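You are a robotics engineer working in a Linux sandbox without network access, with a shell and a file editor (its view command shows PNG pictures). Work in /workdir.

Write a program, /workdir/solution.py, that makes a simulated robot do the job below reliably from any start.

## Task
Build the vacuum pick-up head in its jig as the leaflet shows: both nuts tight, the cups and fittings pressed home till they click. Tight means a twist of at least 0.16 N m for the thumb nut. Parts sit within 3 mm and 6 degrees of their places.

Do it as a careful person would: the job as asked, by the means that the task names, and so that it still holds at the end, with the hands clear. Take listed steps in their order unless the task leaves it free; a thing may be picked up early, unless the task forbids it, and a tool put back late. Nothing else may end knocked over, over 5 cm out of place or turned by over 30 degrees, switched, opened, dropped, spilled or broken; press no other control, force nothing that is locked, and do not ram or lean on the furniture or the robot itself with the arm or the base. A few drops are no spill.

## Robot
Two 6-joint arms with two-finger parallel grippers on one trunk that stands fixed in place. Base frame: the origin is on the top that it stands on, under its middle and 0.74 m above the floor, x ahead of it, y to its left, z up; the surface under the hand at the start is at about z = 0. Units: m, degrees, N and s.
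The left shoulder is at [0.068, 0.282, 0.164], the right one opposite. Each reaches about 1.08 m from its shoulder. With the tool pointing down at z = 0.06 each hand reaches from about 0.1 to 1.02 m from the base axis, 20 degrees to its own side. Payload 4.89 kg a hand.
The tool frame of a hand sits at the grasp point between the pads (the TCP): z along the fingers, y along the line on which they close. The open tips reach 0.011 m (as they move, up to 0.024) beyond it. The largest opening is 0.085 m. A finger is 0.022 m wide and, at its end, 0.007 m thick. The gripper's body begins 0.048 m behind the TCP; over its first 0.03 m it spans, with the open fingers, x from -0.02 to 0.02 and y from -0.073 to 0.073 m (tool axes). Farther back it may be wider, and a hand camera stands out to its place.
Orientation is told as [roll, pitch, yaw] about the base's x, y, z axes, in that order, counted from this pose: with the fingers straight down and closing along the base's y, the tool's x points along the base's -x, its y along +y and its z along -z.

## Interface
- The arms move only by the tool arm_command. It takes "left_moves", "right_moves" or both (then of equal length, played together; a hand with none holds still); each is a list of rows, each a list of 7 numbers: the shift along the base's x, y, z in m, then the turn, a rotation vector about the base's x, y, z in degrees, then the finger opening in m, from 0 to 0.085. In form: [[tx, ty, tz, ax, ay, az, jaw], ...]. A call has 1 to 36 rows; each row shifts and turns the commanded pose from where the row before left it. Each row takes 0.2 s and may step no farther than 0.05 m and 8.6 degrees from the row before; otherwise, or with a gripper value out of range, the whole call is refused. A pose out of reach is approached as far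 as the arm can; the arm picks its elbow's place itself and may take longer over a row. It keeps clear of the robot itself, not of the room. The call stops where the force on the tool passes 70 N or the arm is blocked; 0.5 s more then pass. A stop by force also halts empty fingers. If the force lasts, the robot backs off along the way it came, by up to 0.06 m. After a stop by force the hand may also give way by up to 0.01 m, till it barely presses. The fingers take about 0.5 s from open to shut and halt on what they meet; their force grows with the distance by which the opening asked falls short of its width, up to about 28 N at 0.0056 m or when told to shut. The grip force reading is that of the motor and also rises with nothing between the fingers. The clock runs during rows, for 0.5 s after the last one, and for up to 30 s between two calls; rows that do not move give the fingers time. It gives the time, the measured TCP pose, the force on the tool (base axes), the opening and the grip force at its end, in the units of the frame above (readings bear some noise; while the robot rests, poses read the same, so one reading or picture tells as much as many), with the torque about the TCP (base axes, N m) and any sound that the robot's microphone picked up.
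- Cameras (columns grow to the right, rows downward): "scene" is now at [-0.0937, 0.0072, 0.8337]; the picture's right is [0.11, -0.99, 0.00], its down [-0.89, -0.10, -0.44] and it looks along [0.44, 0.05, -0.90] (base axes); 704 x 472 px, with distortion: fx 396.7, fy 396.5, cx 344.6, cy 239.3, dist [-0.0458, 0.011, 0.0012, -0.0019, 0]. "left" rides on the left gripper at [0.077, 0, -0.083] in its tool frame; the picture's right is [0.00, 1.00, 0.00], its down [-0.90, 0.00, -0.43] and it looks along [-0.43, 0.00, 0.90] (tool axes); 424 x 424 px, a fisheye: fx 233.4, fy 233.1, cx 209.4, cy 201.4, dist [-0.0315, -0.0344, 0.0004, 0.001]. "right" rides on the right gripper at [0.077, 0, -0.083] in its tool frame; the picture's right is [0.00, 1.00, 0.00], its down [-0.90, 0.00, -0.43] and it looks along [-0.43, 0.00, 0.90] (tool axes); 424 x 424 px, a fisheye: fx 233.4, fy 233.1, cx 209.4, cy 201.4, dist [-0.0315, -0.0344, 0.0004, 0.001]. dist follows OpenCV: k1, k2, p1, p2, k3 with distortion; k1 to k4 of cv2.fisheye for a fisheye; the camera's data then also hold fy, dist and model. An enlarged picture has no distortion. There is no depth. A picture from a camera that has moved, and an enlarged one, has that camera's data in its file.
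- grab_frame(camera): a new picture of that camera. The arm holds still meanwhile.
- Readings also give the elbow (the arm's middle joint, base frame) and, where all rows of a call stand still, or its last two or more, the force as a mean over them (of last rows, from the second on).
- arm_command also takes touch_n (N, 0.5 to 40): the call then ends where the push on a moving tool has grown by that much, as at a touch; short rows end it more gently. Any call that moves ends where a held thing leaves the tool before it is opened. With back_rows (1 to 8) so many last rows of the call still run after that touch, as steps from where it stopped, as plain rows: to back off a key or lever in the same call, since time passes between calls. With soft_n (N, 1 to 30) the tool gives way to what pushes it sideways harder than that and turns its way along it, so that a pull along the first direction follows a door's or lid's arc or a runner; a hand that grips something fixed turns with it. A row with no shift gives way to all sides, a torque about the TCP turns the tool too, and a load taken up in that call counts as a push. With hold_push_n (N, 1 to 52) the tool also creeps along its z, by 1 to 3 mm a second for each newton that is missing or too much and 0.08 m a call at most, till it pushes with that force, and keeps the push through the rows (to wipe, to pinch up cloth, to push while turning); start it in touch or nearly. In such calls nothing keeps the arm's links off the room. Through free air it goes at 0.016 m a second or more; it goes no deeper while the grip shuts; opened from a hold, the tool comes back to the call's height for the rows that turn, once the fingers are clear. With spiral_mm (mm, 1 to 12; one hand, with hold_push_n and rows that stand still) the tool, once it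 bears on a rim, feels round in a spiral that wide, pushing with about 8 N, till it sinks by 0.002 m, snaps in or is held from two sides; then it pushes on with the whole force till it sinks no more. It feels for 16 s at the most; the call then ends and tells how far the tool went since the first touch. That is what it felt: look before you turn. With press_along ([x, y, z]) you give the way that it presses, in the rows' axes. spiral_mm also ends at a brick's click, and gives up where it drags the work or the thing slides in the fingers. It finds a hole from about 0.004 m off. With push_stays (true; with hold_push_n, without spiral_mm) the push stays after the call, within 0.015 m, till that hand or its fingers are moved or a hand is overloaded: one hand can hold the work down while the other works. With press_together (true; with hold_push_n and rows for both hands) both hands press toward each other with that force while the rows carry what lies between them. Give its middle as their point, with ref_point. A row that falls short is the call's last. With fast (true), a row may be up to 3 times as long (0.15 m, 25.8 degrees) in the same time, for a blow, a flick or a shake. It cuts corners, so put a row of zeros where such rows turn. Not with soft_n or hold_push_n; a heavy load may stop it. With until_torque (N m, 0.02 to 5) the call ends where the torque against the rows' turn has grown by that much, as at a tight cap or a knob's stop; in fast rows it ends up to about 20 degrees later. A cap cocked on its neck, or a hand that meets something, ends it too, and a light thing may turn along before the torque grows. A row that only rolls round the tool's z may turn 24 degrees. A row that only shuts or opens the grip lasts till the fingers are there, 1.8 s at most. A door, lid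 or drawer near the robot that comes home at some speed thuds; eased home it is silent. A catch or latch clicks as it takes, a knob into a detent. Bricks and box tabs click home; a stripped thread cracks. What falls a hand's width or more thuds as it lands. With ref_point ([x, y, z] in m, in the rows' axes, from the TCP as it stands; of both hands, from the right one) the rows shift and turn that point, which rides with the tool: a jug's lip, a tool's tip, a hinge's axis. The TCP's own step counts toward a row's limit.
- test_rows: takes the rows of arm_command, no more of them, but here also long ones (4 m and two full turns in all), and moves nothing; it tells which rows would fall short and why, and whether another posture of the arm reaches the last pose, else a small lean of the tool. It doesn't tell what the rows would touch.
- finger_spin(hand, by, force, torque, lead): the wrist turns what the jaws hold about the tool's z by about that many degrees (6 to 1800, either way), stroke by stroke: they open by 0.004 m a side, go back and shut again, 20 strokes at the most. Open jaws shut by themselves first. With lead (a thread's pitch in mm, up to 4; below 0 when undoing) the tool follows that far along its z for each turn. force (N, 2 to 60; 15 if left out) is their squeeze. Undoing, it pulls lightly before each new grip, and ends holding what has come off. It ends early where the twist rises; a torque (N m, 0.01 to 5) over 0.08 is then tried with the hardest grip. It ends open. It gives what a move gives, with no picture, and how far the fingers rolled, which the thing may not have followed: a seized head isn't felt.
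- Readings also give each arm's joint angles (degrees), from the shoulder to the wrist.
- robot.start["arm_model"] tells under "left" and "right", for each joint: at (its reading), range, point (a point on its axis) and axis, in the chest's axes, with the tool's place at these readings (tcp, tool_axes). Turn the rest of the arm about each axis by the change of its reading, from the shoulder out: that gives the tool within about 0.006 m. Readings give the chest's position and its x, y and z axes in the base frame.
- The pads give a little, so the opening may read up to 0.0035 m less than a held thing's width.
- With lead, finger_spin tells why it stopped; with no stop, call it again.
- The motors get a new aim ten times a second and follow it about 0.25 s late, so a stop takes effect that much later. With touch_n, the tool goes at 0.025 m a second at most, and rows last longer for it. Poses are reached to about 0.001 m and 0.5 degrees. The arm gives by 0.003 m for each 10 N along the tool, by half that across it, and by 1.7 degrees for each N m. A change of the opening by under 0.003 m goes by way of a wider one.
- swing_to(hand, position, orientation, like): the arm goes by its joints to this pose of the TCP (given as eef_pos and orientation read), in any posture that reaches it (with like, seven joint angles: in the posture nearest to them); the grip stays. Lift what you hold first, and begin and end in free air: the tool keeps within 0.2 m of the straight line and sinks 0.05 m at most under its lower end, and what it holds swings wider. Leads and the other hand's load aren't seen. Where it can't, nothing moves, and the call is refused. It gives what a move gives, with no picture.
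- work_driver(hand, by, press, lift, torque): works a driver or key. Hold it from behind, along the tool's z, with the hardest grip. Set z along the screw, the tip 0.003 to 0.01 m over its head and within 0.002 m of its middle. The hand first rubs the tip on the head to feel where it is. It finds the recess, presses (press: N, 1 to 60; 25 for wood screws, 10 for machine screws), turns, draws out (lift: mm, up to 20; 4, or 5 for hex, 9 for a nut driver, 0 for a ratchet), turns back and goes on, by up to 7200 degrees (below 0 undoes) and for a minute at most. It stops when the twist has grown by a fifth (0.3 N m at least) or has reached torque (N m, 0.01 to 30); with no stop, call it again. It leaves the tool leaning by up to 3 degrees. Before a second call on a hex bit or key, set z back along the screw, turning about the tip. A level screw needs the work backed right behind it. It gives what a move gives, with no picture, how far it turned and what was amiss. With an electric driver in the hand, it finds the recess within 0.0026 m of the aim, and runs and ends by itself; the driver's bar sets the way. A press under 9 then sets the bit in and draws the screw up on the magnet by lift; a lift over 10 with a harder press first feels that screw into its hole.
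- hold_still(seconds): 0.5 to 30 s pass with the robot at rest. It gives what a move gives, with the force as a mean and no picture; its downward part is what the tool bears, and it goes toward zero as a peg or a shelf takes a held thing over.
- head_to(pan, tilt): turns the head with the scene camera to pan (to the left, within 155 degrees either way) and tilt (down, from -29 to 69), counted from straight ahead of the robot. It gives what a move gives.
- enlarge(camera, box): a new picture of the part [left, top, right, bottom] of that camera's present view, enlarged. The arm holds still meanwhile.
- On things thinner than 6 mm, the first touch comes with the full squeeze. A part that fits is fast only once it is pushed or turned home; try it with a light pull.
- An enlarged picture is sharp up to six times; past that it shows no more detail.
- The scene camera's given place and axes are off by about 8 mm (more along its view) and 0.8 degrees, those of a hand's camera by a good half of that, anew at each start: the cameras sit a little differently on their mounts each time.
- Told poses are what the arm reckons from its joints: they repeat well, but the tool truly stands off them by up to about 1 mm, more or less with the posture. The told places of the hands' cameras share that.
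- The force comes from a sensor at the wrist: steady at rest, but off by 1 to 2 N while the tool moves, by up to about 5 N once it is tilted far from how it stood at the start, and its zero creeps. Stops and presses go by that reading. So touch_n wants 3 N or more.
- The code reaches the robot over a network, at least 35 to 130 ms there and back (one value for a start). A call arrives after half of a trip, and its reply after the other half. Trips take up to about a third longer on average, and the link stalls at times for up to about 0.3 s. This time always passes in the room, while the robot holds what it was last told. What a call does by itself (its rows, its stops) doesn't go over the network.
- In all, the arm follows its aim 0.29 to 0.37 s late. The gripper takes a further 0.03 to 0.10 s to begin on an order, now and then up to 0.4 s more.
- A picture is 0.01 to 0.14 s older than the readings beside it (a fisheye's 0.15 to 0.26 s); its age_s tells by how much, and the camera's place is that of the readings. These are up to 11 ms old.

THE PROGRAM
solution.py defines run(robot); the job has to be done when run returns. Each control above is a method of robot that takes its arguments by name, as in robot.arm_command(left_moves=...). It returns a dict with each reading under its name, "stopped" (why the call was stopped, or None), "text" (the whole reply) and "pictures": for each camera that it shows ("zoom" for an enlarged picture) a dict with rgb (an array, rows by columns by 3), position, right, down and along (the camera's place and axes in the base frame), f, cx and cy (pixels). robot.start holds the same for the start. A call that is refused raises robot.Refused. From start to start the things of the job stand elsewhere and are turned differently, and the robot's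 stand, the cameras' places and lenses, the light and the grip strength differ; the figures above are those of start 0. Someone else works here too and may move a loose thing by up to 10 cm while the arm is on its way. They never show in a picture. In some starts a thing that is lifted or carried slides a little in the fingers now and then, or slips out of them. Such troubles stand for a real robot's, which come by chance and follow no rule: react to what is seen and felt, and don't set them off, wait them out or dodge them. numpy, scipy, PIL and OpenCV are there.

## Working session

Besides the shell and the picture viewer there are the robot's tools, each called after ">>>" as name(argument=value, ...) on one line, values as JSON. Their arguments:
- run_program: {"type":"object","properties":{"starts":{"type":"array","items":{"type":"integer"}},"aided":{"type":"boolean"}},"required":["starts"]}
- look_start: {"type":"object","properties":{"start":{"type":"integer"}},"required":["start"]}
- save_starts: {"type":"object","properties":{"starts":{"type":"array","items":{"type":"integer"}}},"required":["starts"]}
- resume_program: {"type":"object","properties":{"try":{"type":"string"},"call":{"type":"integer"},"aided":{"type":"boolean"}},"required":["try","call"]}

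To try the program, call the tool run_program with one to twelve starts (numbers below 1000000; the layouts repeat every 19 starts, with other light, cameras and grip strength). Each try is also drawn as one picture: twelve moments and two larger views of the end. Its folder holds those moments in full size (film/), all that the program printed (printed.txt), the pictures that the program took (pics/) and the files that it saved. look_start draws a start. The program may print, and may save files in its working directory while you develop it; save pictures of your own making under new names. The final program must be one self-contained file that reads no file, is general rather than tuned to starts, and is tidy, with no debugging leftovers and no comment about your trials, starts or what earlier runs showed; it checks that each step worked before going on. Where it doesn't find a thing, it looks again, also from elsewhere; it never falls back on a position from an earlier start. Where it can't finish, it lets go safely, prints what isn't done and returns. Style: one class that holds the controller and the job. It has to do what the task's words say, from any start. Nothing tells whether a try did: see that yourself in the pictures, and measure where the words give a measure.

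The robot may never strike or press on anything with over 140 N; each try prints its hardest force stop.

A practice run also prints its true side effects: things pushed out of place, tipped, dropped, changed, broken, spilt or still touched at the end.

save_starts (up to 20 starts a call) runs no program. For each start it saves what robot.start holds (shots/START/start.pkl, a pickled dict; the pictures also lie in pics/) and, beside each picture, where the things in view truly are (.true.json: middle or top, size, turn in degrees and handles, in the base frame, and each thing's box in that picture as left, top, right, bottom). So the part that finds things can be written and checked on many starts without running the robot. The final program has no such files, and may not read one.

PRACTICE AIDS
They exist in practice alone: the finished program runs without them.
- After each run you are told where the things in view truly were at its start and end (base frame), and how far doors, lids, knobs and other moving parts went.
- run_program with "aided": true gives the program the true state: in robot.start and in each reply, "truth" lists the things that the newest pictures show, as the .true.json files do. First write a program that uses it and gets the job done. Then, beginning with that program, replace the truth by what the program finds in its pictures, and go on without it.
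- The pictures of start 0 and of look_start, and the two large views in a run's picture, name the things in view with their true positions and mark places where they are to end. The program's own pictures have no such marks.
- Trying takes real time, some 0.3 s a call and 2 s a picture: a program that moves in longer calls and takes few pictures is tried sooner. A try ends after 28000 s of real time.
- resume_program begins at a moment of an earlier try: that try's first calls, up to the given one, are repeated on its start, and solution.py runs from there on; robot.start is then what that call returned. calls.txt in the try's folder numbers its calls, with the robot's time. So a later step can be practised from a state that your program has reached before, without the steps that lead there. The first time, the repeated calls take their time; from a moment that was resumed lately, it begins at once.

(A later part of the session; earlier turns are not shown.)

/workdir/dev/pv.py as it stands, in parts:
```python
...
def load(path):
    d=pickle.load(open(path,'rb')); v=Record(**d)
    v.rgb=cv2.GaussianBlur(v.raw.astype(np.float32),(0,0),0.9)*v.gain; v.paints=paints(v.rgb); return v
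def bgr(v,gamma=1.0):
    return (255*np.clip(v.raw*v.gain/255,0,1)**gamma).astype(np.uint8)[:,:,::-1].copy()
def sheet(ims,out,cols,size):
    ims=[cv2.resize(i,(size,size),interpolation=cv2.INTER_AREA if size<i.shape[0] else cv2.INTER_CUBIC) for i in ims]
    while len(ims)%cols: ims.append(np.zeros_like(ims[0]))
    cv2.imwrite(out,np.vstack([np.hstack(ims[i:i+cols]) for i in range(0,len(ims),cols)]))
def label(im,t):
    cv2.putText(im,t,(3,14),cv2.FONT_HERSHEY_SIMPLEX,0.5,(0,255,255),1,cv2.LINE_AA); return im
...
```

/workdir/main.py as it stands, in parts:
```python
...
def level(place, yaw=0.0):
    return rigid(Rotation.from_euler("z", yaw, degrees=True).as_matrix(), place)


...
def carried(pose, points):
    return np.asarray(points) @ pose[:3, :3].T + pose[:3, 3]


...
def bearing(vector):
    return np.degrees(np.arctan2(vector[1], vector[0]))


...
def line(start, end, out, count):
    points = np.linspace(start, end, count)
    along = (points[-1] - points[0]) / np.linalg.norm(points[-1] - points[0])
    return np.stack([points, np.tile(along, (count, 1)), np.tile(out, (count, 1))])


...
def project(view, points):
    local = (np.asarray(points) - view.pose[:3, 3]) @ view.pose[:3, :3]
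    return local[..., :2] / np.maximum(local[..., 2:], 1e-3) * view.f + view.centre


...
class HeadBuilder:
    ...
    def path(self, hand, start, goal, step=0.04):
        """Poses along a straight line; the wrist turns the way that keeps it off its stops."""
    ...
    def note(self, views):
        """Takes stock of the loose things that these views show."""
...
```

```bash
cd /workdir; sed -n 700,960p main.py; cat dev/tail.py; cat mk.sh; cat dev/pv.py
```

```text
        return 90 * -SIDE[self.hand] + wrapped(bearing(pose[:3, 0]) - 90, 180)

    def obstacles(self, but):
        boxes = boxes_of("jig", self.jig) + boxes_of("manifold", self.manifold) + self.built_boxes()
        return boxes + [box for kind in (*ROUND, "cover") for pose in self.seen[kind]
                        if np.linalg.norm(pose[:2, 3] - but[:2]) > 0.012 for box in boxes_of(kind, pose)]

    def headroom(self):
        """The height from which on things pass over all that stands on the table."""
        return max([0.048] + [pose[2, 3] + high[2] for pose, _, high in self.built_boxes()]) + 0.012

    @staticmethod
    def gripper_points(opening):
        tip, inner = tip_reach(opening), opening / 2
        rungs = [(0.011, 0, 0), (0.011, 0.0075, 0), (0.011, 0.0075, 0.009), (0.007, 0.012, 0.0065), (0.007, 0.015, 0.011),
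                 (0.011, 0.0075, 0.02), (0.007, 0.015, 0.025), (0.02, 0.035, 0.04)]
        return np.array([[x * half, side * (inner + out), tip - back]
                         for half, out, back in rungs for x in (-1, -0.5, 0, 0.5, 1) for side in (-1, 1)])

    @staticmethod
    def grasp_pose(point, yaw, pitch, width):
        """The tool's pose that has its fingertips at this point when they close on this width."""
        axes = tool_axes(yaw, pitch)
        return rigid(axes, point - axes[:, 2] * tip_reach(width))

    def way_to(self, goal, floor):
        """Poses that lead to a goal: up, away from the robot's columns, across and down."""
        def clear(pose):
            pose = rigid(place=pose[:3, 2] / pose[2, 2] * max(0, floor - pose[2, 3])) @ pose
            distance, direction = self.nearest_column(pose[:3, 3])
            return [pose, rigid(place=-(0.2 - distance) * heading(direction)) @ pose] if distance < 0.17 else [pose]

        here = self.pose()
        if np.linalg.norm(here[:2, 3] - goal[:2, 3]) < 0.03 and np.trace(here[:3, :3].T @ goal[:3, :3]) > 2.9:
            return [goal]
        return clear(here) + clear(goal)[::-1] + [goal]

    def plan_grasp(self, kind, pose):
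        """A yaw and pitch with room for the fingers at which the working hand reaches an upright part."""
        part, place = ROUND[kind], pose[:3, 3]
        distance, direction = self.nearest_column(place)
        wish = direction if distance < 0.19 else 0
        obstacles = self.obstacles(place)
        flats = self.flats(pose) if kind == "fitting" else None
        yaws = wish + np.arange(-180, 180, 15) if flats is None else flats + np.arange(-180, 180, 60)
        yaws = [yaw for yaw in yaws if abs(wrapped(yaw - self.arm_bearing(self.hand, place))) < 168]

        def cost(yaw):
            room = gap(carried(self.round_grasp(kind, place, yaw, pitch), self.gripper_points(part.width + 0.012)), obstacles)
            return abs(wrapped(yaw - wish)) - 30000 * min(room, 0.004)

        for pitch in (0, -8, -15, -22) if distance < 0.16 else (0,):
            for yaw in sorted(yaws, key=cost)[:2 if distance < 0.16 else 6]:
                nearer = rigid(place=0.003 * heading(direction)) @ self.round_grasp(kind, place, yaw, pitch)
                if self.reachable(self.way_to(nearer, 0.10) + [raised(nearer, 0.012)]):
                    return yaw, pitch
        return None

    def flats(self, pose):
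        """A yaw of the tool that suits a hexagon, whose flats run along its row on the board."""
        others = [other[:3, 3] - pose[:3, 3] for other in self.seen["cup"]]
        return bearing(others[0] - others[1]) + 30 if len(others) > 1 else None

    def round_grasp(self, kind, place, yaw, pitch):
        part = ROUND[kind]
        bite = part.bite + FINGER_HALF_WIDTH * abs(np.sin(np.radians(pitch))) * 0.7
        return self.grasp_pose(place + (0, 0, bite), yaw, pitch, part.width)

    def settle(self, goal, steps=(0.003, 0.0015, 0)):
        """Comes down on a pose in short steps, each of which takes out what the last one missed."""
        for height in steps:
            self.move(raised(goal, height))

    def grip(self, grasp, width, pose):
        """Comes down round a thing and closes on it."""
        drop = self.pose()[2, 3] - grasp[2, 3]
        self.move(backed(grasp, drop - 0.003))
        if self.feel_to(grasp, 6) > 0.002:
            raise Setback("the fingers met something on their way down")
        self.set_jaw(0)
        if not -0.004 < self.opening() - width < 0.003:
            raise Setback("the fingers did not close on the part")
        miss = carried(np.linalg.inv(grasp), self.pose()[:3, 3])
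        self.held = rigid(place=miss * (-1, 0, -1)) @ np.linalg.inv(grasp) @ pose

    def lift(self, height):
        here = self.pose()
        self.move(raised(here, 0.012), step=0.006)
        self.move(rigid(place=here[:3, 2] / here[2, 2] * (height - (here @ self.held)[2, 3] - 0.012)) @ raised(here, 0.012))

    def release(self, play=0.005):
        self.held = None
        self.set_jaw(self.opening() + play)
        self.move(raised(self.pose(), 0.045), step=0.015)

    def round_box(self, kind, pose, margin):
        half = ROUND[kind].width / 2 + margin
        return carried(pose, corners((-half, -half, -margin / 2), (half, half, ROUND[kind].profile[-1][0] + margin / 2)))

    def fetch_round(self, kind):
        """Takes the next part of a kind off the table."""
        part = ROUND[kind]
        if not self.seen[kind]:
            raise Setback(f"no {kind} is in sight")
        guess = self.seen[kind].pop(0)
        far = "right" if guess[1, 3] > 0 else "left"
        for hand in (far, OTHER[far]) if kind != "nut" else ("right", "left"):
            self.use(hand)
            self.jaw[hand] = part.width + 0.012
            plan = self.plan_grasp(kind, guess)
            if plan:
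                break
        else:
            raise Setback(f"the {kind} is out of reach")
        rise = part.profile[-1][0] - part.bite + 0.02
        self.move(*self.way_to(backed(self.round_grasp(kind, guess[:3, 3], *plan), rise), self.headroom() + 0.03))
        for within in (0.02, 0.004):
            view = self.look(self.round_box(kind, guess, within + 0.006))
            pose, score = self.matched(view, level(guess[:3, 3], plan[0]), kind, within)
            pose, share = self.fit([view], self.round_outline(kind, BOARD_TOP + 0.001 if part.foot else 0.001), pose,
                                   (0.003, 0.003, 0, 0, 0, 0), (0.002, 0.001, 0.0007))
            if score < 0.45 or share < 0.4:
                raise Setback(f"the {kind} is not where it was")
            grasp = self.round_grasp(kind, pose[:3, 3], *plan)
            if np.linalg.norm(pose[:2, 3] - guess[:2, 3]) < 0.003:
                break
            guess = pose
            self.move(backed(grasp, rise))
        self.grip(grasp, part.width, pose)
        self.look(self.round_box(kind, pose, 0.008))
        self.lift(self.headroom())

    def views_round(self, place, half=0.04):
        """Three close views of a place from different sides."""
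        distance, direction = self.nearest_column(place)
        arm = self.arm_bearing(self.hand, place)
        middle = arm + np.clip(wrapped(direction - arm), -115, 115) if distance < 0.2 else arm
        self.jaw[self.hand] = WIDE_OPEN
        views = []
        for turn in (0, -50, 50):
            for back in (0.015, 0.05, 0.08):
                stand = rigid(tool_axes(middle + turn), place - back * heading(middle + turn))
                stand[2, 3] = max(place[2] + 0.06, self.headroom() + 0.015)
                way = self.way_to(stand, stand[2, 3])
                if distance > 0.24 or self.reachable(way):
                    self.move(*way)
                    views.append(self.look(corners(place - (half, half, 0.01), place + (half, half, 0.015))))
                    break
        return views

    def check_held(self, kind):
        """Measures how the part sits in the fingers."""
        pose = self.pose() @ self.held
        view = self.look(self.round_box(kind, pose, 0.008))
        pose, share = self.fit([view], self.round_outline(kind), pose, (0.002, 0.0005, 0, 0, 0, 0))

    def tool_for(self, pose):
        return pose @ np.linalg.inv(self.held)

    # ------------------------------------------------------------ the job
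    def seat_manifold(self):
        self.manifold = self.seen["manifold"][0]
        self.use("right")
        self.find_jig()
        self.jaw[self.hand] = 0.074
        for height in (0.15, 0.05):
            grasp = self.grasp_pose(carried(self.manifold, (0, 0.012, -0.018)), self.lengthwise(self.manifold), 0, 0.058)
            self.move(*self.way_to(raised(grasp, height), 0.15))
            if height > 0.1:
                self.find_manifold()
        self.manifold, share = self.fit([self.rings_view()], self.ring_outline, self.manifold, (0.003, 0.003, 0, 0, 0, 2))
        grasp = self.grasp_pose(carried(self.manifold, (0, 0.012, -0.018)), self.lengthwise(self.manifold), 0, 0.058)
        self.grip(grasp, 0.058, self.manifold)
        self.lift(self.headroom() + MANIFOLD_HEIGHT)
        target = self.jig @ rigid(place=(0, JIG_NEST, MANIFOLD_HEIGHT))
        self.move(self.tool_for(raised(target, self.headroom() - JIG_SIZE[2])), step=0.02)
        self.manifold = self.pose() @ self.held
        view = self.rings_view()
        pose, share = self.fit([view], self.ring_outline, self.manifold, (0.002, 0.0005, 0.0005, 0.5, 2, 0.5))
        self.held = np.linalg.inv(view.tool) @ pose
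        self.settle(self.tool_for(raised(target, 0.022)))
        self.feel_to(self.tool_for(raised(target, -0.002)), 10)
        self.manifold = target
        self.release(0.012)
        self.seated = True
        self.seen["manifold"] = []
        self.move(raised(self.pose(), 0.03))
        self.fit([self.rings_view()], self.ring_outline, self.manifold, (0.002, 0.002, 0.002, 1, 1, 1))
        self.track_manifold()

    def seat_cover(self):
        self.use("right")
        guess = self.seen["cover"].pop()
        self.jaw[self.hand] = 0.046
        yaw = self.lengthwise(guess)
        self.move(*self.way_to(rigid(tool_axes(yaw), guess[:3, 3] + (0, 0, 0.16)), 0.12))
        view = self.look(carried(guess, corners((-0.14, -0.06, 0), (0.14, 0.06, 0))))
        pose, share = self.fit([view], self.cover_outline, guess, (0.01, 0.01, 0, 0, 0, 3), (0.012, 0.004, 0.0015, 0.0007))
        grasp = self.grasp_pose(carried(pose, (0, 0, 0.001)), self.lengthwise(pose), 0, COVER_SIZE[1])
        self.move(raised(grasp, 0.02))
        self.grip(grasp, COVER_SIZE[1], pose)
        self.lift(self.headroom())
        self.move(self.tool_for(raised(self.manifold, SEAT["cover"][0] + 0.015)), step=0.02)
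        pose = self.pose() @ self.held
        view = self.look(carried(pose, corners((-0.12, -0.04, 0), (0.12, 0.04, 0))))
        pose, share = self.fit([view], self.cover_outline, pose, (0.002, 0.0005, 0.0005, 0.5, 2, 0.5))
        self.held = np.linalg.inv(view.tool) @ pose
        self.track_manifold()
        self.settle(self.tool_for(raised(self.manifold, SEAT["cover"][0] + 0.003)))
        self.feel_to(self.tool_for(raised(self.manifold, -0.002)), 10)
        self.release(0.010)

    def seat_round(self, kind, x, y):
        entry, home = SEAT[kind]
        self.fetch_round(kind)

        def seat(z):
            return self.tool_for(self.manifold @ level((x, y, z), 90))

        self.move(*self.way_to(seat(entry + 0.02), self.pose()[2, 3]), step=0.025)
        self.track_manifold()
        self.check_held(kind)
        self.settle(seat(entry + 0.003), (0.002, 0))
        if kind == "buffer":
            self.feel_to(seat(-0.006), 6)
        elif kind == "stem":
            self.feel_to(seat(home - 0.001), 6)
        elif kind == "nut":
            self.feel_to(seat(home), 4)
            for _ in range(6):
                self.now = self.robot.finger_spin(hand=self.hand, by=720, lead=1.0, torque=0.25)
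                if "stopped:" in self.now["text"]:
                    break
            self.jaw[self.hand] = self.opening()
        else:
            self.feel_to(seat(home - 0.004), 6)
            self.feel_to(seat(home - 0.014), 25)
        self.release()
        self.look(self.round_box(kind, self.manifold @ level((x, y, home)), 0.02))

    def build(self):
        for hand in SIDE:
            self.park(hand)
        self.survey()
        for kind, x, y in LEAFLET:
            if kind == "manifold":
                self.seat_manifold()
                continue
            if kind == "cover":
                self.seat_cover()
            else:
                self.seat_round(kind, x, y)
            self.built.append((kind, level((x, y, SEAT[kind][1]))))
        self.move(raised(self.pose(), 0.1))


def run(robot):
    HeadBuilder(robot).build()


# ======== development harness ========
import pickle, time, traceback
np.set_printoptions(suppress=True, linewidth=200, precision=4)
LOG = open('log.txt', 'w')
def log(*a):
    print(*a, file=LOG, flush=True)
def pv(T):
    return f"[{T[0,3]*1e3:.1f} {T[1,3]*1e3:.1f} {T[2,3]*1e3:.1f}] ypr{np.round(Rotation.from_matrix(T[:3,:3]).as_euler('ZYX',degrees=True),1)}"
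class Spy:
    def __init__(s, r): s.r = r; s.start = r.start; s.Refused = r.Refused; s.n = 0; s.keys = set()
    def __getattr__(s, name):
        def call(**kw):
            out = getattr(s.r, name)(**kw); s.n += 1
            if name in ('arm_command', 'finger_spin', 'hold_still'):
                h = kw.get('hand') or ('left' if 'left_moves' in kw else 'right' if 'right_moves' in kw else getattr(s, 'h', 'right')); s.h = h
                rows = kw.get(h + '_moves', [[0] * 7])
                opts = {k: v for k, v in kw.items() if not k.endswith('_moves')}
                extra = [l for l in out['text'].split('\n') if not l.startswith(('t:', 'left_', 'right_', 'chest', 'head pan', 'stopped in', 'left joints', 'right joints', 'truth'))]
                log(f"#{s.n} t{out['t']} {name[:4]} {h[0]} n{len(rows)} j{rows[-1][6]*1e3:.0f} {opts or ''} -> {np.round(np.array(out[h+'_eef_pos'])*1e3,1).tolist()} {out[h+'_orientation']} F{out[h+'_ft_force']} M{out[h+'_moment']} w{out[h+'_grip_width']*1e3:.1f} g{out[h+'_grip_force']}", (out['stopped'] or '').replace('the force on the tool changed by as much as was asked; the commanded pose now lies on the row\'s line, as far along as the tool got','TOUCH'), *extra)
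                new = set(out) - s.keys; s.keys |= new
                if new and s.n > 1: log('KEYS', {k: out[k] for k in new})
            elif name == 'test_rows':
                log(f"#{s.n} test", out['text'][:110])
            return out
        return call
class Dev(HeadBuilder):
    nv = 0
    def view_of(self, camera, picture):
        v = super().view_of(camera, picture); v.n = self.robot.n
        pickle.dump({**{k: x for k, x in vars(v).items() if k not in ('rgb', 'paints')}, 'raw': np.asarray(picture['rgb']), 'gain': self.gain[camera]}, open(f'v{v.n:04d}.pkl', 'wb'))
        return v
    def fit(self, views, outline_of, pose, slack, *a, **k):
        out, share = super().fit(views, outline_of, pose, slack, *a, **k)
        d = np.linalg.inv(pose) @ out
        log(f"   fit v{[v.n for v in views]} {getattr(outline_of,'__name__','')} share {share:.2f} pose {pv(out)} delta {pv(d)}")
        for v in views:
            im = np.clip(v.rgb, 0, 255).astype(np.uint8)[:, :, ::-1].copy()
            m = self.find_edges(v, out, outline_of(v, out), 0.0007)
            if m:
                for p in project(v, carried(out, m.points)): cv2.circle(im, tuple(np.round(p * 8).astype(int)), 6, (0, 255, 0), -1, cv2.LINE_AA, 3)
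            cv2.imwrite(f'f{v.n:04d}.png', im)
        return out, share
def run(robot):
    b = Dev(Spy(robot))
    try:
        experiment(b) if 'experiment' in globals() else b.build()
    except Exception:
        log(traceback.format_exc()); print(traceback.format_exc()[-600:])
#!/bin/bash
cd /workdir; cat main.py dev/tail.py $@ > solution.py
import sys,pickle,cv2,numpy as np
sys.path.insert(0,'/workdir')
from main import *
def load(path):
    d=pickle.load(open(path,'rb')); v=Record(**d)
    v.rgb=cv2.GaussianBlur(v.raw.astype(np.float32),(0,0),0.9)*v.gain; v.paints=paints(v.rgb); return v
def bgr(v,gamma=1.0):
    return (255*np.clip(v.raw*v.gain/255,0,1)**gamma).astype(np.uint8)[:,:,::-1].copy()
def sheet(ims,out,cols,size):
    ims=[cv2.resize(i,(size,size),interpolation=cv2.INTER_AREA if size<i.shape[0] else cv2.INTER_CUBIC) for i in ims]
    while len(ims)%cols: ims.append(np.zeros_like(ims[0]))
    cv2.imwrite(out,np.vstack([np.hstack(ims[i:i+cols]) for i in range(0,len(ims),cols)]))
def label(im,t):
    cv2.putText(im,t,(3,14),cv2.FONT_HERSHEY_SIMPLEX,0.5,(0,255,255),1,cv2.LINE_AA); return im
if __name__=='__main__':
    run=sys.argv[1]; cols=int(sys.argv[2]); size=int(sys.argv[3])
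    sheet([label(bgr(load(f'/workdir/runs/{run}/v{int(n):04d}.pkl'),0.7),n) for n in sys.argv[4:]],'/tmp/m.png',cols,size)
```

```bash
cd /workdir; cat dev/x4.py; tail -20 runs/013_start15/log.txt; cat runs/013_start15/printed.txt | tail -20; ls runs/013_start15
```

```text
def experiment(b):
    import os
    start=int(os.getcwd().split('start')[-1]); rng=np.random.default_rng(start)
    for hand in SIDE: b.park(hand)
    b.survey()
    try: b.seat_manifold()
    except Setback as e:
        log('SETBACK',e); return
    todo=[t for t in LEAFLET if t[0] in (('buffer','stem','nut') if start%2==0 else ('fitting','sensor','silencer','cup'))]
    for kind,x,y in todo:
        try:
            b.fetch_round(kind)
            goal=b.tool_for(b.manifold@level((x,y,0.026 if start%2==0 else 0.045),90))
            poses=b.route(b.way_to(goal,goal[2,3]),0.015)[:36]
            rows=b.rows(b.hand,poses); k=rng.integers(len(rows))
            for r in rows[k:]: r[6]=0.04
            b.held=None; b.jaw[b.hand]=0.04
            log('DROP',kind,pv(poses[k]))
            b.now=b.robot.arm_command(**{b.hand+'_moves':rows[:k+5]})
        except Setback as e:
            log('SETBACK',kind,e); b.held=None; b.set_jaw(0.04); b.move(backed(b.pose(),0.04))
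    hand=b.hand
    b.survey()
    truth={}
    for y in (0,0.27,-0.27):
        pass
    b.use(hand)
    things=[]
    for p in ((0.2,0.2),(0.2,-0.2),(0.33,0),(0.33,0.3),(0.33,-0.3)):
        b.jaw[hand]=WIDE_OPEN
        b.move(*b.way_to(rigid(tool_axes(180 if hand=='right' and p[1]>-0.1 else b.arm_bearing(hand,np.array([*p,0]))),(*p,0.22)),0.22))
        r=b.robot.grab_frame(camera=hand)
        v=b.look(carried(b.pose()@b.mount[hand],[[-1,-1,1],[1,1,1]])); log('WIDE',v.n)
        things+=r['truth']['things'] if isinstance(r['truth'],dict) else r['truth']
    pickle.dump(things,open('things.pkl','wb'))
    names={'buffer':'buffer','stem':'cup stem','nut':'nut','fitting':'air fitting','sensor':'sensor','silencer':'silencer','cup':'suction cup'}
    done=[]; out=[]
    for kind in dict.fromkeys(t[0] for t in todo):
        for t in things:
            if names[kind] in t['name'] and not any(np.linalg.norm(np.array(t['centre'])-d)<0.003 for d in done):
                p=np.array(t['centre']); done.append(p)
                try:
                    vs=b.views_round(p+[*rng.normal(0,0.004,2),0])
                    out.append((kind,t,[v.n for v in vs],b.manifold,b.jig)); log('STRAY',kind,p,[v.n for v in vs])
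                except Setback as e: log('SETBACK',e)
                pickle.dump(out,open('strays.pkl','wb'))
#1 t1.3 arm_ l n3 j85  -> [662.1, 416.1, 379.5] [0.0, 0.0, -0.1] F[-0.3, 0.3, 0.3] M[-0.04, -0.03, 0.01] w85.3 g0.0 
#2 t3.3 arm_ l n7 j85  -> [480.3, 286.5, 400.0] [0.1, -0.1, -0.1] F[-0.1, 0.9, 0.5] M[-0.11, 0.0, 0.0] w85.3 g0.1 
#3 t10.8 arm_ l n34 j85  -> [-393.0, 670.1, 451.1] [-0.2, 0.3, 166.4] F[0.0, 1.2, 0.3] M[-0.16, 0.02, 0.0] w85.3 g0.0 
#4 t11.7 arm_ r n1 j85  -> [557.0, -68.3, 380.1] [0.0, 0.0, -0.1] F[-0.1, 0.1, -0.6] M[-0.02, -0.02, -0.01] w85.3 g0.1 
KEYS {"right joints allow a turn about the tool's z of": [150.0, -190.0]}
#5 t14.1 arm_ r n9 j85  -> [479.5, -285.3, 399.7] [0.1, 0.0, -0.1] F[-0.1, 0.2, -0.4] M[-0.01, -0.01, 0.01] w85.3 g0.0 
#6 t21.7 arm_ r n34 j85  -> [-392.5, -670.4, 450.6] [0.2, 0.2, -166.1] F[-0.2, -0.3, 0.1] M[0.07, -0.03, 0.01] w85.3 g0.1 
#12 t30.7 arm_ r n34 j85  -> [480.3, -286.9, 399.7] [-0.2, -0.2, 0.2] F[-0.1, -0.6, -0.5] M[0.09, -0.03, -0.02] w85.3 g0.0 
#13 t33.7 arm_ r n11 j85  -> [310.5, -34.3, 220.2] [0.1, 0.2, 39.9] F[0.0, -0.6, -0.4] M[0.08, 0.01, 0.01] w85.3 g0.0 
#14 t36.8 arm_ r n12 j85  -> [424.4, 341.4, 196.8] [0.0, -0.3, 55.1] F[-0.2, -0.2, -0.2] M[0.04, -0.04, -0.01] w85.3 g0.1 
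KEYS {'right_mean force': [-0.2, 0.18, 0.26], 'left_mean force': [-0.62, 0.5, -0.13]}
   fit v[15] ring_outline share 0.88 pose [394.9 319.6 26.0] ypr[-66.1   0.    0. ] delta [1.1 0.1 0.0] ypr[0.1 0.  0. ]
#16 t38.1 arm_ r n3 j85  -> [421.6, 330.3, 195.9] [0.0, -0.3, 55.2] F[-0.3, 0.3, -0.3] M[-0.03, -0.05, 0.0] w85.3 g0.1 
#18 t41.2 arm_ r n12 j85  -> [411.7, 332.7, 135.8] [-0.1, -14.8, -4.3] F[-0.4, -0.9, -0.2] M[0.1, -0.05, 0.05] w85.3 g0.0 
#20 t44.6 arm_ r n13 j85  -> [429.4, 301.8, 125.8] [0.0, 0.0, -74.7] F[-0.3, 0.4, 0.2] M[-0.03, -0.04, 0.0] w85.3 g0.0 
#22 t47.5 arm_ r n11 j85  -> [420.9, 332.0, 115.9] [-0.1, -0.1, -5.0] F[-0.3, 0.0, 0.1] M[0.03, -0.06, -0.01] w85.3 g0.0 
#24 t50.0 arm_ r n12 j85  -> [430.3, 343.1, 124.3] [0.1, 11.9, 43.1] F[-0.3, 0.2, 0.4] M[0.02, -0.05, 0.01] w85.3 g0.0  right hand out of reach, approached as far as the arm can: row 9 (row 9: joint 3 at its end (1 is at the shoulder); short by 0.004 m and 6.0 degrees)
KEYS {'right hand out of reach, approached as far as the arm can': 'row 9 (row 9: joint 3 at its end (1 is at the shoulder); short by 0.004 m and 6.0 degrees)'}
SETBACK the right hand did not get there: None
calls.txt
f0015.png
film
film.png
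log.txt
pics
printed.txt
solution.py
v0009.pkl
v0010.pkl
v0011.pkl
v0015.pkl
v0017.pkl
v0019.pkl
v0021.pkl
v0023.pkl
```

```bash
cd /workdir; cat > /tmp/a.py <<'E'
import sys; sys.path.insert(0,'/workdir/dev')
from pv import *
import glob
for s in (0,8,10,12,3,5,11):
    run=f'/workdir/runs/013_start{s}'
    S=pickle.load(open(run+'/strays.pkl','rb'))
    ims=[]
    for kind,t,vs,man,jig in S:
        print(s,kind,np.round(np.array(t['centre'])*1e3,1),t.get('tilt'),t.get('yaw'),np.round(np.array(t['size'])*1e3,1),vs)
        for n in vs[:3]: ims.append(label(bgr(load(f'{run}/v{n:04d}.pkl'),0.7),f'{kind} {n}'))
    sheet(ims,f'/tmp/s{s}.png',6,260)
print(S[0][1])
E
python3 /tmp/a.py
```

```text
0 buffer [135. 198.  22.] 0 -139.0 [14. 14. 16.] [200, 203, 206]
0 buffer [129.  58.   7.] 90 148.0 [14. 14. 16.] [209, 212, 215]
0 buffer [172.  52.   7.] 90 -171.0 [14. 14. 16.] [218, 221, 224]
0 buffer [179. 115.   7.] 90 -114.0 [14. 14. 16.] [227, 230, 233]
0 stem [194. 247.  28.] 0 -128.0 [14. 14. 35.] [236, 239, 242]
0 stem [209. 197.  12.] 127 -82.0 [14. 14. 35.] [244, 246, 248]
0 stem [163. 155.  32.] 0 -125.0 [14. 14. 35.] [251, 254, 257]
0 stem [133. 123.  28.] 0 -118.0 [14. 14. 35.] [260, 263, 266]
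8 buffer [225. -25.  20.] 0 -125.0 [14. 14. 16.] [194, 197, 200]
8 buffer [241. 278.  22.] 0 -124.0 [14. 14. 16.] [203, 206, 209]
8 buffer [234. 204.   7.] 90 -9.0 [14. 14. 16.] [211, 213, 215]
8 buffer [210. 234.   8.] 0 -126.0 [14. 14. 16.] [218, 221, 224]
8 stem [238.  34.  52.] 0 -125.0 [14. 14. 35.] [226, 228, 230]
8 stem [278. 265.  32.] 0 -126.0 [14. 14. 35.] [232, 234, 236]
8 stem [237. 134.  39.] 98 -174.0 [14. 14. 35.] [238, 240, 242]
8 stem [253. 251.  28.] 0 -126.0 [14. 14. 35.] [244, 246, 248]
10 buffer [120. 329.  18.] 0 -79.0 [14. 14. 16.] [197, 201, 205]
10 buffer [151. 241.  22.] 0 -68.0 [14. 14. 16.] [208, 211, 214]
10 buffer [154.  43.   7.] 90 -111.0 [14. 14. 16.] [217, 220, 223]
10 buffer [216.  73.  42.] 0 -79.0 [14. 14. 16.] [226, 229, 232]
10 stem [223. 185.  32.] 0 -131.0 [14. 14. 35.] [234, 236, 238]
10 stem [184. 276.  32.] 0 -91.0 [14. 14. 35.] [241, 244, 247]
10 stem [310.  85.   5.] 98 -88.0 [14. 14. 35.] [249, 251, 253]
10 stem [223.  35.  52.] 0 -79.0 [14. 14. 35.] [256, 259, 262]
12 buffer [115.  47.   8.] 0 63.0 [14. 14. 16.] [188, 191, 194]
12 buffer [141. -15.   7.] 90 -93.0 [14. 14. 16.] [197, 200, 203]
12 buffer [263. 247.  22.] 0 -81.0 [14. 14. 16.] [205, 207, 209]
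12 buffer [206. 180.   7.] 90 72.0 [14. 14. 16.] [211, 213, 215]
12 stem [308. 334.  32.] 0 -77.0 [14. 14. 35.] [217, 219, 221]
12 stem [321. 338.  28.] 0 -78.0 [14. 14. 35.] [223, 225, 227]
12 stem [313. 262.  32.] 0 -78.0 [14. 14. 35.] [229, 231, 233]
12 stem [321. 238.  32.] 0 -79.0 [14. 14. 35.] [235, 237, 239]
3 fitting [244.  58.  49.] 0 -40.0 [16. 16. 29.] [182, 184, 186]
3 fitting [ 113. -104.   21.] 0 -70.0 [16. 16. 29.] [189, 192, 195]
3 cup [  67. -165.   24.] 90 -131.0 [21. 21. 23.] [198, 201, 204]
3 cup [90. 32. 12.] 180 -123.0 [21. 21. 23.] [207, 210, 213]
3 cup [216.  -4.  46.] 0 -53.0 [21. 21. 23.] [216, 219, 222]
3 cup [143. -63.  10.] 90 37.0 [21. 21. 23.] [225, 228, 231]
5 fitting [335. -53.   8.] 90 159.0 [16. 16. 29.] [187, 189, 191]
5 fitting [ 239. -199.   21.] 0 -96.0 [16. 16. 29.] [193, 195, 197]
5 cup [ 200. -153.   12.] 180 91.0 [21. 21. 23.] [199, 201, 203]
5 cup [228.  74.  44.] 90 117.0 [21. 21. 23.] [206, 209, 212]
5 cup [ 193. -113.   15.] 156 62.0 [21. 21. 23.] [215, 218, 221]
5 cup [ 260. -150.   12.] 180 -173.0 [21. 21. 23.] [223, 225, 227]
11 fitting [ 184. -187.   21.] 0 -67.0 [16. 16. 29.] [195, 197, 199]
11 fitting [118. -99.  22.] 90 -103.0 [16. 16. 29.] [202, 205, 208]
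11 cup [ 224. -171.   10.] 89 -86.0 [21. 21. 23.] [210, 212, 214]
11 cup [160. -72.  12.] 180 19.0 [21. 21. 23.] [217, 220, 223]
11 cup [126. -66.  13.] 38 -21.0 [21. 21. 23.] [226, 229, 232]
11 cup [ 165. -244.   24.] 90 0.0 [21. 21. 23.] [235, 238, 241]
{'name': 'air fitting', 'centre': [0.184, -0.187, 0.021], 'size': [0.016, 0.016, 0.029], 'yaw': -67.0, 'tilt': 0, 'foot_top_z': [0.006, 0.035]}
```

View /tmp/s0.png

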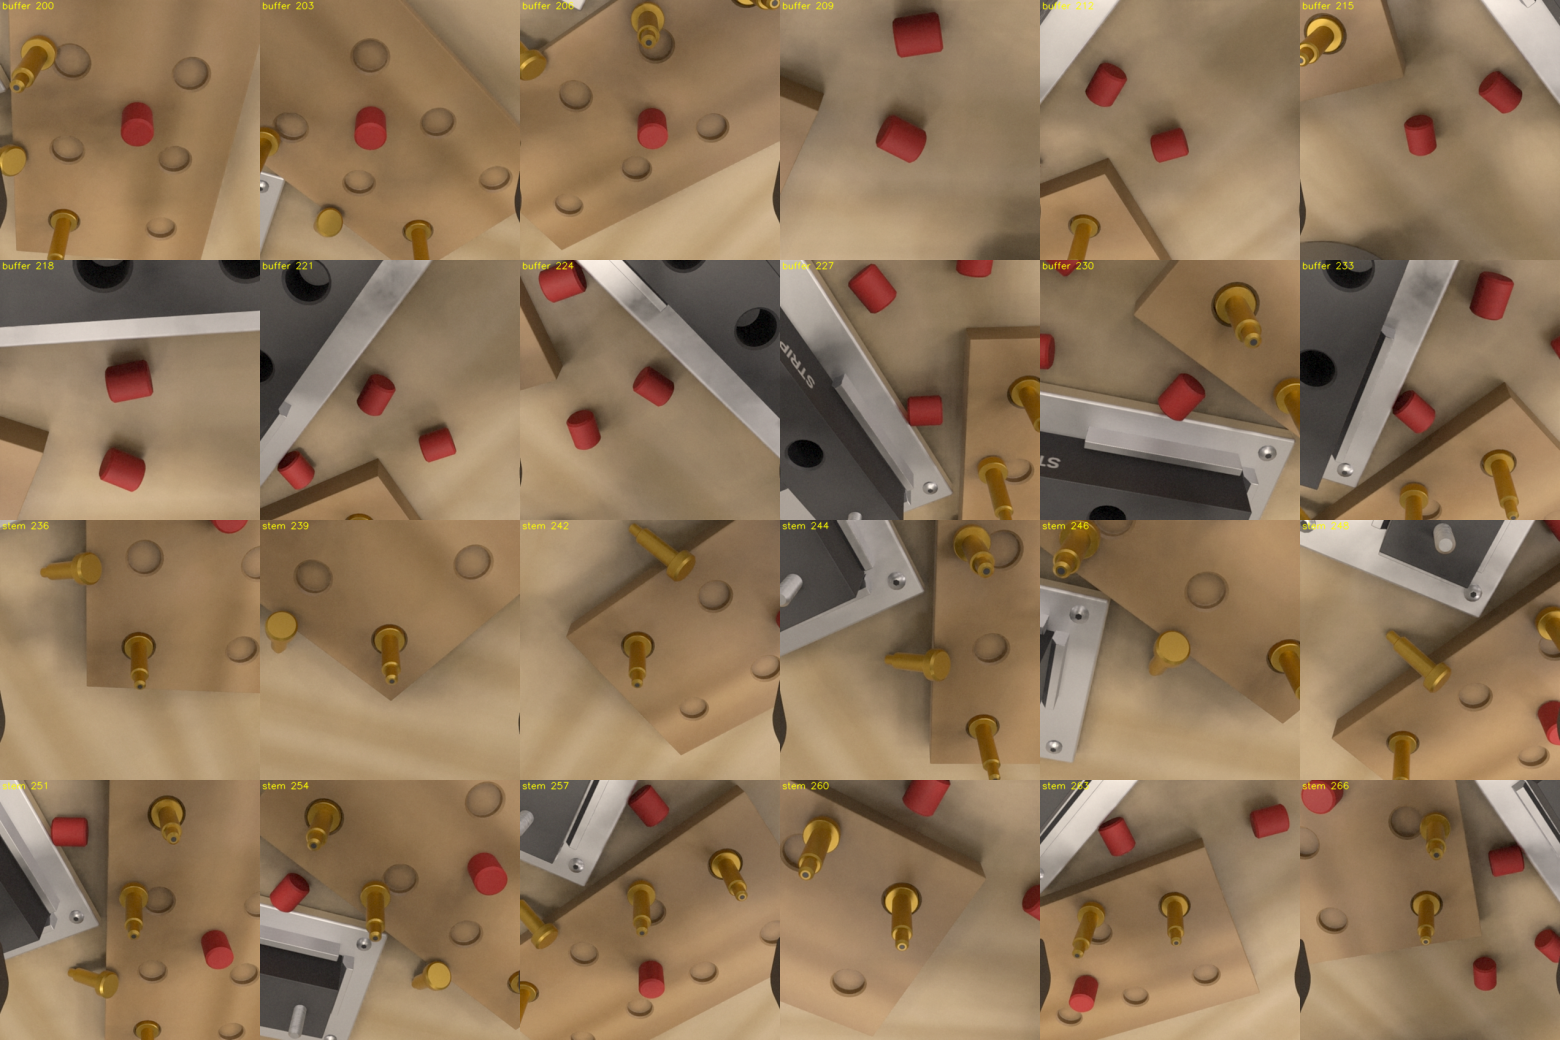

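View /tmp/s11.png

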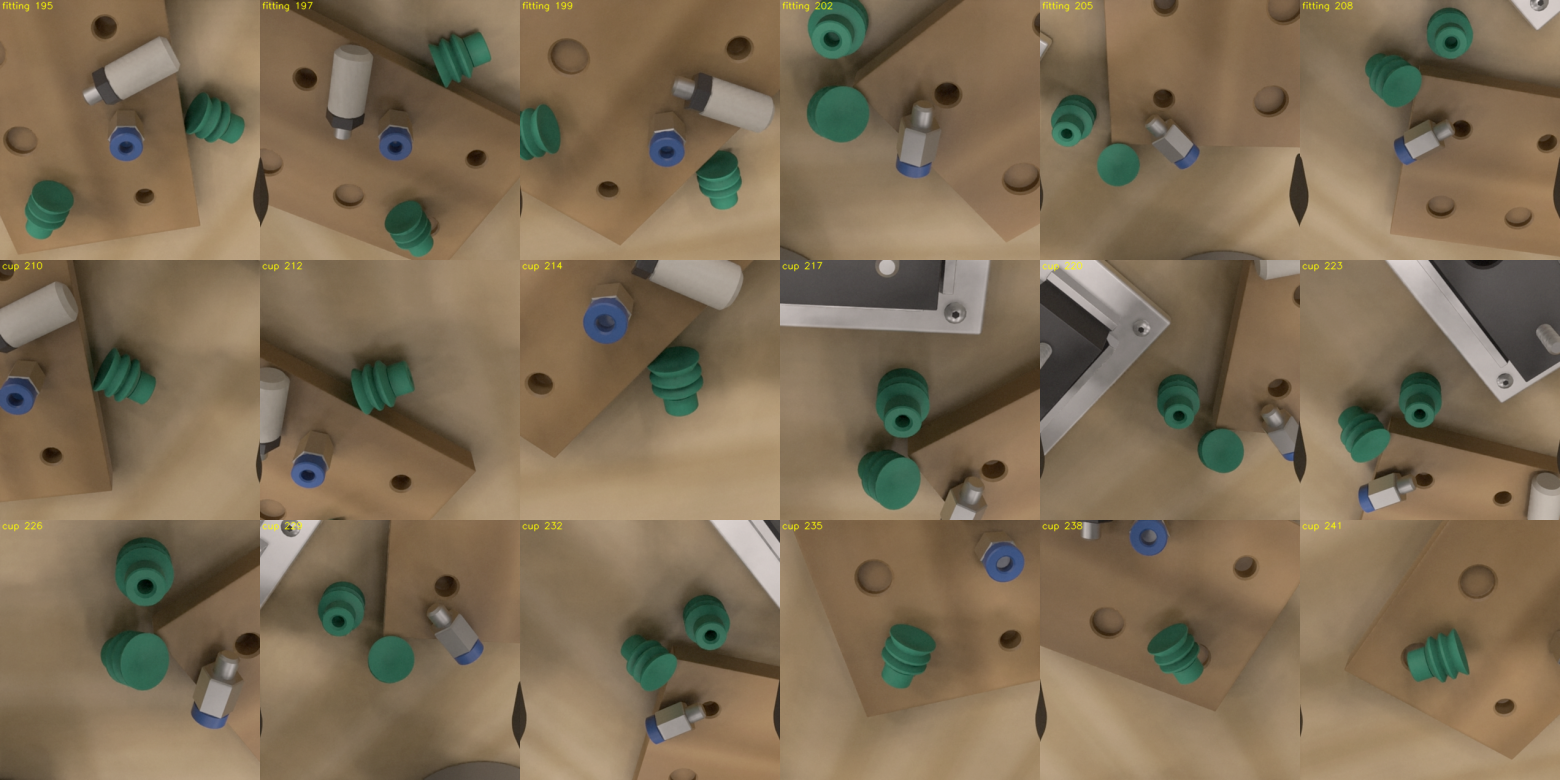

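```bash
cd /workdir; grep -c SETBACK runs/013*/log.txt; grep -h SETBACK runs/013*/log.txt; ls shots | head -30; cat > /tmp/a.py <<'E'
import json,glob,numpy as np
np.set_printoptions(suppress=True,linewidth=200,precision=1)
def things(s):
    out=[]
    for f in sorted(glob.glob(f'/workdir/shots/{s}/pics/*.true.json')):
        d=json.load(open(f)); d=d['things'] if isinstance(d,dict) else d
        for t in d:
            if not any(t['name']==u['name'] and t.get('centre')==u.get('centre') for u in out): out.append(t)
    return out
for t in things(0): print({k:v for k,v in t.items() if k!='box'})
E
python3 /tmp/a.py; python3 - <<'E'
import pickle
for s in (0,3):
    T=pickle.load(open(f'/workdir/runs/013_start{s}/things.pkl','rb'))
    print(set(t['name'] for t in T))
E
```

```text
runs/013_start0/log.txt:0
runs/013_start10/log.txt:2
runs/013_start11/log.txt:0
runs/013_start12/log.txt:0
runs/013_start15/log.txt:1
runs/013_start3/log.txt:0
runs/013_start5/log.txt:1
runs/013_start8/log.txt:0
SETBACK buffer the fingers met something on their way down
SETBACK nut the fingers met something on their way down
SETBACK the right hand did not get there: None
SETBACK fitting the fitting is not where it was
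0
1
10
11
12
13
14
15
16
17
18
2
3
4
5
6
7
8
9
{'name': 'vacuum manifold', 'centre': [0.435, 0.251, 0.021], 'size': [0.23, 0.058, 0.041], 'yaw': -72.0, 'tilt': 0, 'foot_top_z': [0.0, 0.041]}
{'name': 'cover plate', 'centre': [0.391, -0.212, 0.017], 'size': [0.224, 0.03, 0.006], 'yaw': -108.0, 'tilt': 0, 'foot_top_z': [0.014, 0.02]}
{'name': 'cup stem', 'centre': [0.194, 0.247, 0.028], 'size': [0.014, 0.014, 0.035], 'yaw': -116.0, 'tilt': 0, 'foot_top_z': [0.01, 0.045]}
{'name': 'stem buffer', 'centre': [0.127, 0.228, 0.018], 'size': [0.014, 0.014, 0.016], 'yaw': -116.0, 'tilt': 0, 'foot_top_z': [0.01, 0.026]}
{'name': 'cup stem', 'centre': [0.174, 0.206, 0.028], 'size': [0.014, 0.014, 0.035], 'yaw': -116.0, 'tilt': 0, 'foot_top_z': [0.01, 0.045]}
{'name': 'stem buffer', 'centre': [0.107, 0.187, 0.018], 'size': [0.014, 0.014, 0.016], 'yaw': -116.0, 'tilt': 0, 'foot_top_z': [0.01, 0.026]}
{'name': 'cup stem', 'centre': [0.153, 0.164, 0.028], 'size': [0.014, 0.014, 0.035], 'yaw': -116.0, 'tilt': 0, 'foot_top_z': [0.01, 0.045]}
{'name': 'stem buffer', 'centre': [0.086, 0.146, 0.018], 'size': [0.014, 0.014, 0.016], 'yaw': -116.0, 'tilt': 0, 'foot_top_z': [0.01, 0.026]}
{'name': 'cup stem', 'centre': [0.133, 0.123, 0.028], 'size': [0.014, 0.014, 0.035], 'yaw': -116.0, 'tilt': 0, 'foot_top_z': [0.01, 0.045]}
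{'name': 'suction cup', 'centre': [0.22, -0.185, 0.022], 'size': [0.021, 0.021, 0.023], 'yaw': -99.0, 'tilt': 0, 'foot_top_z': [0.01, 0.033]}
{'name': 'suction cup', 'centre': [0.212, -0.23, 0.022], 'size': [0.021, 0.021, 0.023], 'yaw': -99.0, 'tilt': 0, 'foot_top_z': [0.01, 0.033]}
{'name': 'suction cup', 'centre': [0.205, -0.276, 0.022], 'size': [0.021, 0.021, 0.023], 'yaw': -99.0, 'tilt': 0, 'foot_top_z': [0.01, 0.033]}
{'name': 'suction cup', 'centre': [0.197, -0.321, 0.022], 'size': [0.021, 0.021, 0.023], 'yaw': -99.0, 'tilt': 0, 'foot_top_z': [0.01, 0.033]}
{'name': 'air fitting', 'centre': [0.256, -0.284, 0.021], 'size': [0.016, 0.016, 0.029], 'yaw': -99.0, 'tilt': 0, 'foot_top_z': [0.006, 0.035]}
{'name': 'air fitting', 'centre': [0.271, -0.193, 0.021], 'size': [0.016, 0.016, 0.029], 'yaw': -99.0, 'tilt': 0, 'foot_top_z': [0.006, 0.035]}
{'name': 'vacuum sensor', 'centre': [0.249, -0.329, 0.027], 'size': [0.018, 0.018, 0.041], 'yaw': -99.0, 'tilt': 0, 'foot_top_z': [0.006, 0.047]}
{'vacuum manifold', 'cup stem', 'air fitting', 'cover plate', 'suction cup', 'stem buffer'}
{'vacuum manifold', 'cup stem', 'air fitting', 'cover plate', 'suction cup', 'stem buffer'}
```

```bash
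cd /workdir; grep -n -B8 -A3 SETBACK runs/013_start5/log.txt | cut -c1-220; python3 dev/pv.py 013_start5 3 520 9 10 11
```

```text
53-#64 t132.2 arm_ l n11 j85  -> [254.1, 35.1, 124.3] [0.0, -0.2, -105.2] F[-0.2, 0.1, 0.3] M[-0.01, -0.03, 0.0] w85.2 g0.1 
54-#66 t135.5 arm_ l n12 j85  -> [269.4, 21.4, 133.9] [0.2, 14.9, -44.7] F[0.6, 1.0, -0.3] M[-0.14, 0.09, 0.05] w85.2 g0.0 
55-#68 t138.9 arm_ l n12 j85  -> [236.3, 28.6, 114.1] [-0.2, 0.3, 19.9] F[0.4, 0.2, 0.2] M[-0.02, 0.05, -0.01] w85.2 g0.1 
56-#70 t142.0 arm_ l n11 j85  -> [257.9, 64.7, 143.8] [0.2, 0.2, 84.8] F[-0.1, 0.2, 0.4] M[-0.02, -0.01, -0.01] w85.2 g0.1 
57-   fit v[59, 61, 63, 65, 67, 69, 71] ring_outline share 0.93 pose [225.3 35.6 34.2] ypr[-90.2   0.    0. ] delta [0.1 -0.6 0.2] ypr[-0.1  0.   0. ]
58-#72 test every row is in reach
59-#73 t147.4 arm_ l n18 j26  -> [419.9, -52.9, 79.1] [0.1, -0.4, -5.5] F[-0.3, 0.0, 0.4] M[-0.01, -0.05, -0.01] w26.0 g0.0 
60-   fit v[74] outline share 0.38 pose [413.3 -55.1 6.0] ypr[-5.9  0.   0. ] delta [-1.5 -0.3 0.0] ypr[-0.  0.  0.]
61:SETBACK fitting the fitting is not where it was
62-#75 t148.8 arm_ l n1 j40  -> [419.9, -52.9, 79.1] [0.1, -0.4, -5.5] F[-0.3, 0.1, 0.5] M[-0.02, -0.03, -0.01] w40.0 g0.0 
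63-#76 t150.2 arm_ l n3 j40  -> [419.8, -52.8, 119.5] [0.1, -0.4, -5.5] F[0.1, 0.1, -0.3] M[-0.01, 0.01, -0.02] w40.0 g0.0 
64-#77 test every row is in reach
```

View /tmp/m.png

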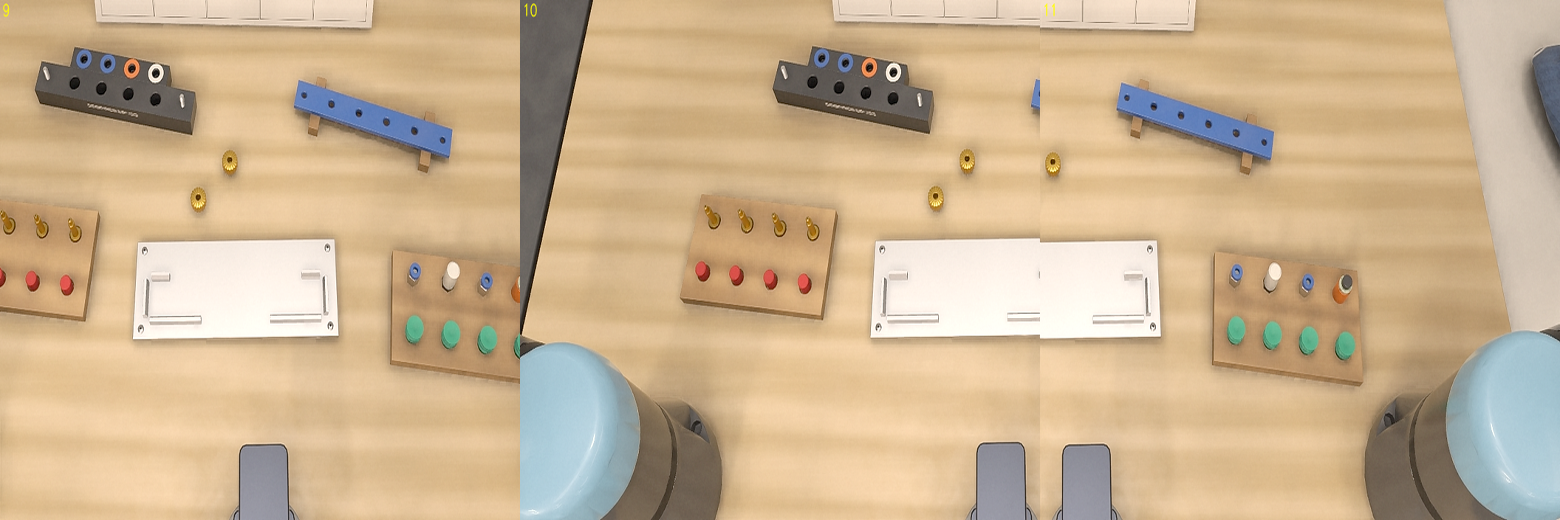

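```bash
cd /workdir; cat > /tmp/a.py <<'E'
import sys; sys.path.insert(0,'/workdir/dev')
from pv import *
import glob,json
np.set_printoptions(suppress=True,linewidth=200,precision=1)
class B(HeadBuilder):
    def __init__(s): s.seated=False; s.manifold=None; s.foot={'left':np.array([.06,.42,0]),'right':np.array([.06,-.42,0])}
b=B()
def ortho(v,T,z,L=0.13,W=0.09,res=0.0005):
    xs=np.arange(-L,L,res); ys=np.arange(W,-W,-res); X,Y=np.meshgrid(xs,ys)
    P=carried(T,np.stack([X,Y,0*X],-1)); P[...,2]=z
    px=project(v,P).astype(np.float32)
    im=cv2.remap(bgr(v),px,None,cv2.INTER_LINEAR)
    for k in range(-12,13,2):
        x=int((k*0.01+L)/res); cv2.line(im,(x,0),(x,8 if k else 20),(0,0,255),1)
    for k in range(-8,9,2):
        y=int((W-k*0.01)/res); cv2.line(im,(0,y),(8 if k else 20,y),(0,0,255),1)
    return im
ims=[]
for s in (0,5,8):
    vs=[load(f'/workdir/runs/013_start{s}/v{n:04d}.pkl') for n in (9,10,11)]
    b.note(vs)
    for a,c,v in (('buffer','stem',vs[1]),('cup','fitting',vs[2])):
        A=np.array([p[:3,3] for p in b.seen[a]]); C=np.array([p[:3,3] for k in ([c] if c=='stem' else ['fitting','sensor','silencer']) for p in b.seen[k] if p[0,3]<0.4])
        u=np.linalg.svd(A-A.mean(0))[2][0]; u*=np.sign(np.cross(u,C.mean(0)-A.mean(0))[2])
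        T=level((A.mean(0)+C.mean(0))/2,bearing(u))
        print(s,a,(carried(np.linalg.inv(T),np.r_[A,C])[:,:2]*1e3).round(1).tolist())
        ims.append(ortho(v,T,0.013))
cv2.imwrite('/tmp/m.png',np.vstack([np.hstack(ims[0::2]),np.hstack(ims[1::2])]))
E
python3 /tmp/a.py
```

```text
0 buffer [[69.3, -26.0], [-23.0, -26.0], [23.3, -26.3], [-69.1, -26.1], [22.7, 26.0], [-69.2, 25.8], [69.0, 26.2], [-23.1, 26.4]]
0 cup [[-68.1, -26.3], [-22.5, -26.2], [22.9, -26.1], [67.7, -26.4], [22.5, 26.7], [-68.8, 26.4], [68.8, 26.2], [-22.5, 25.7]]
5 buffer [[69.9, -25.9], [23.9, -26.0], [-23.1, -26.6], [-70.3, -25.7], [69.4, 26.4], [-23.1, 25.9], [22.6, 26.3], [-69.2, 25.8]]
5 cup [[-23.2, -26.5], [-69.8, -26.4], [22.6, -26.9], [69.3, -26.3], [23.4, 27.2], [-70.5, 26.3], [70.8, 26.2], [-22.6, 26.4]]
8 buffer [[23.2, -25.8], [-22.8, -26.2], [69.3, -25.6], [-69.6, -25.5], [68.8, 26.1], [-22.7, 25.4], [22.9, 26.0], [-69.2, 25.6]]
8 cup [[-68.2, -25.9], [23.1, -25.7], [-23.2, -26.6], [68.2, -26.2], [-69.2, 26.8], [22.8, 26.4], [69.4, 25.5], [-23.0, 25.9]]
```

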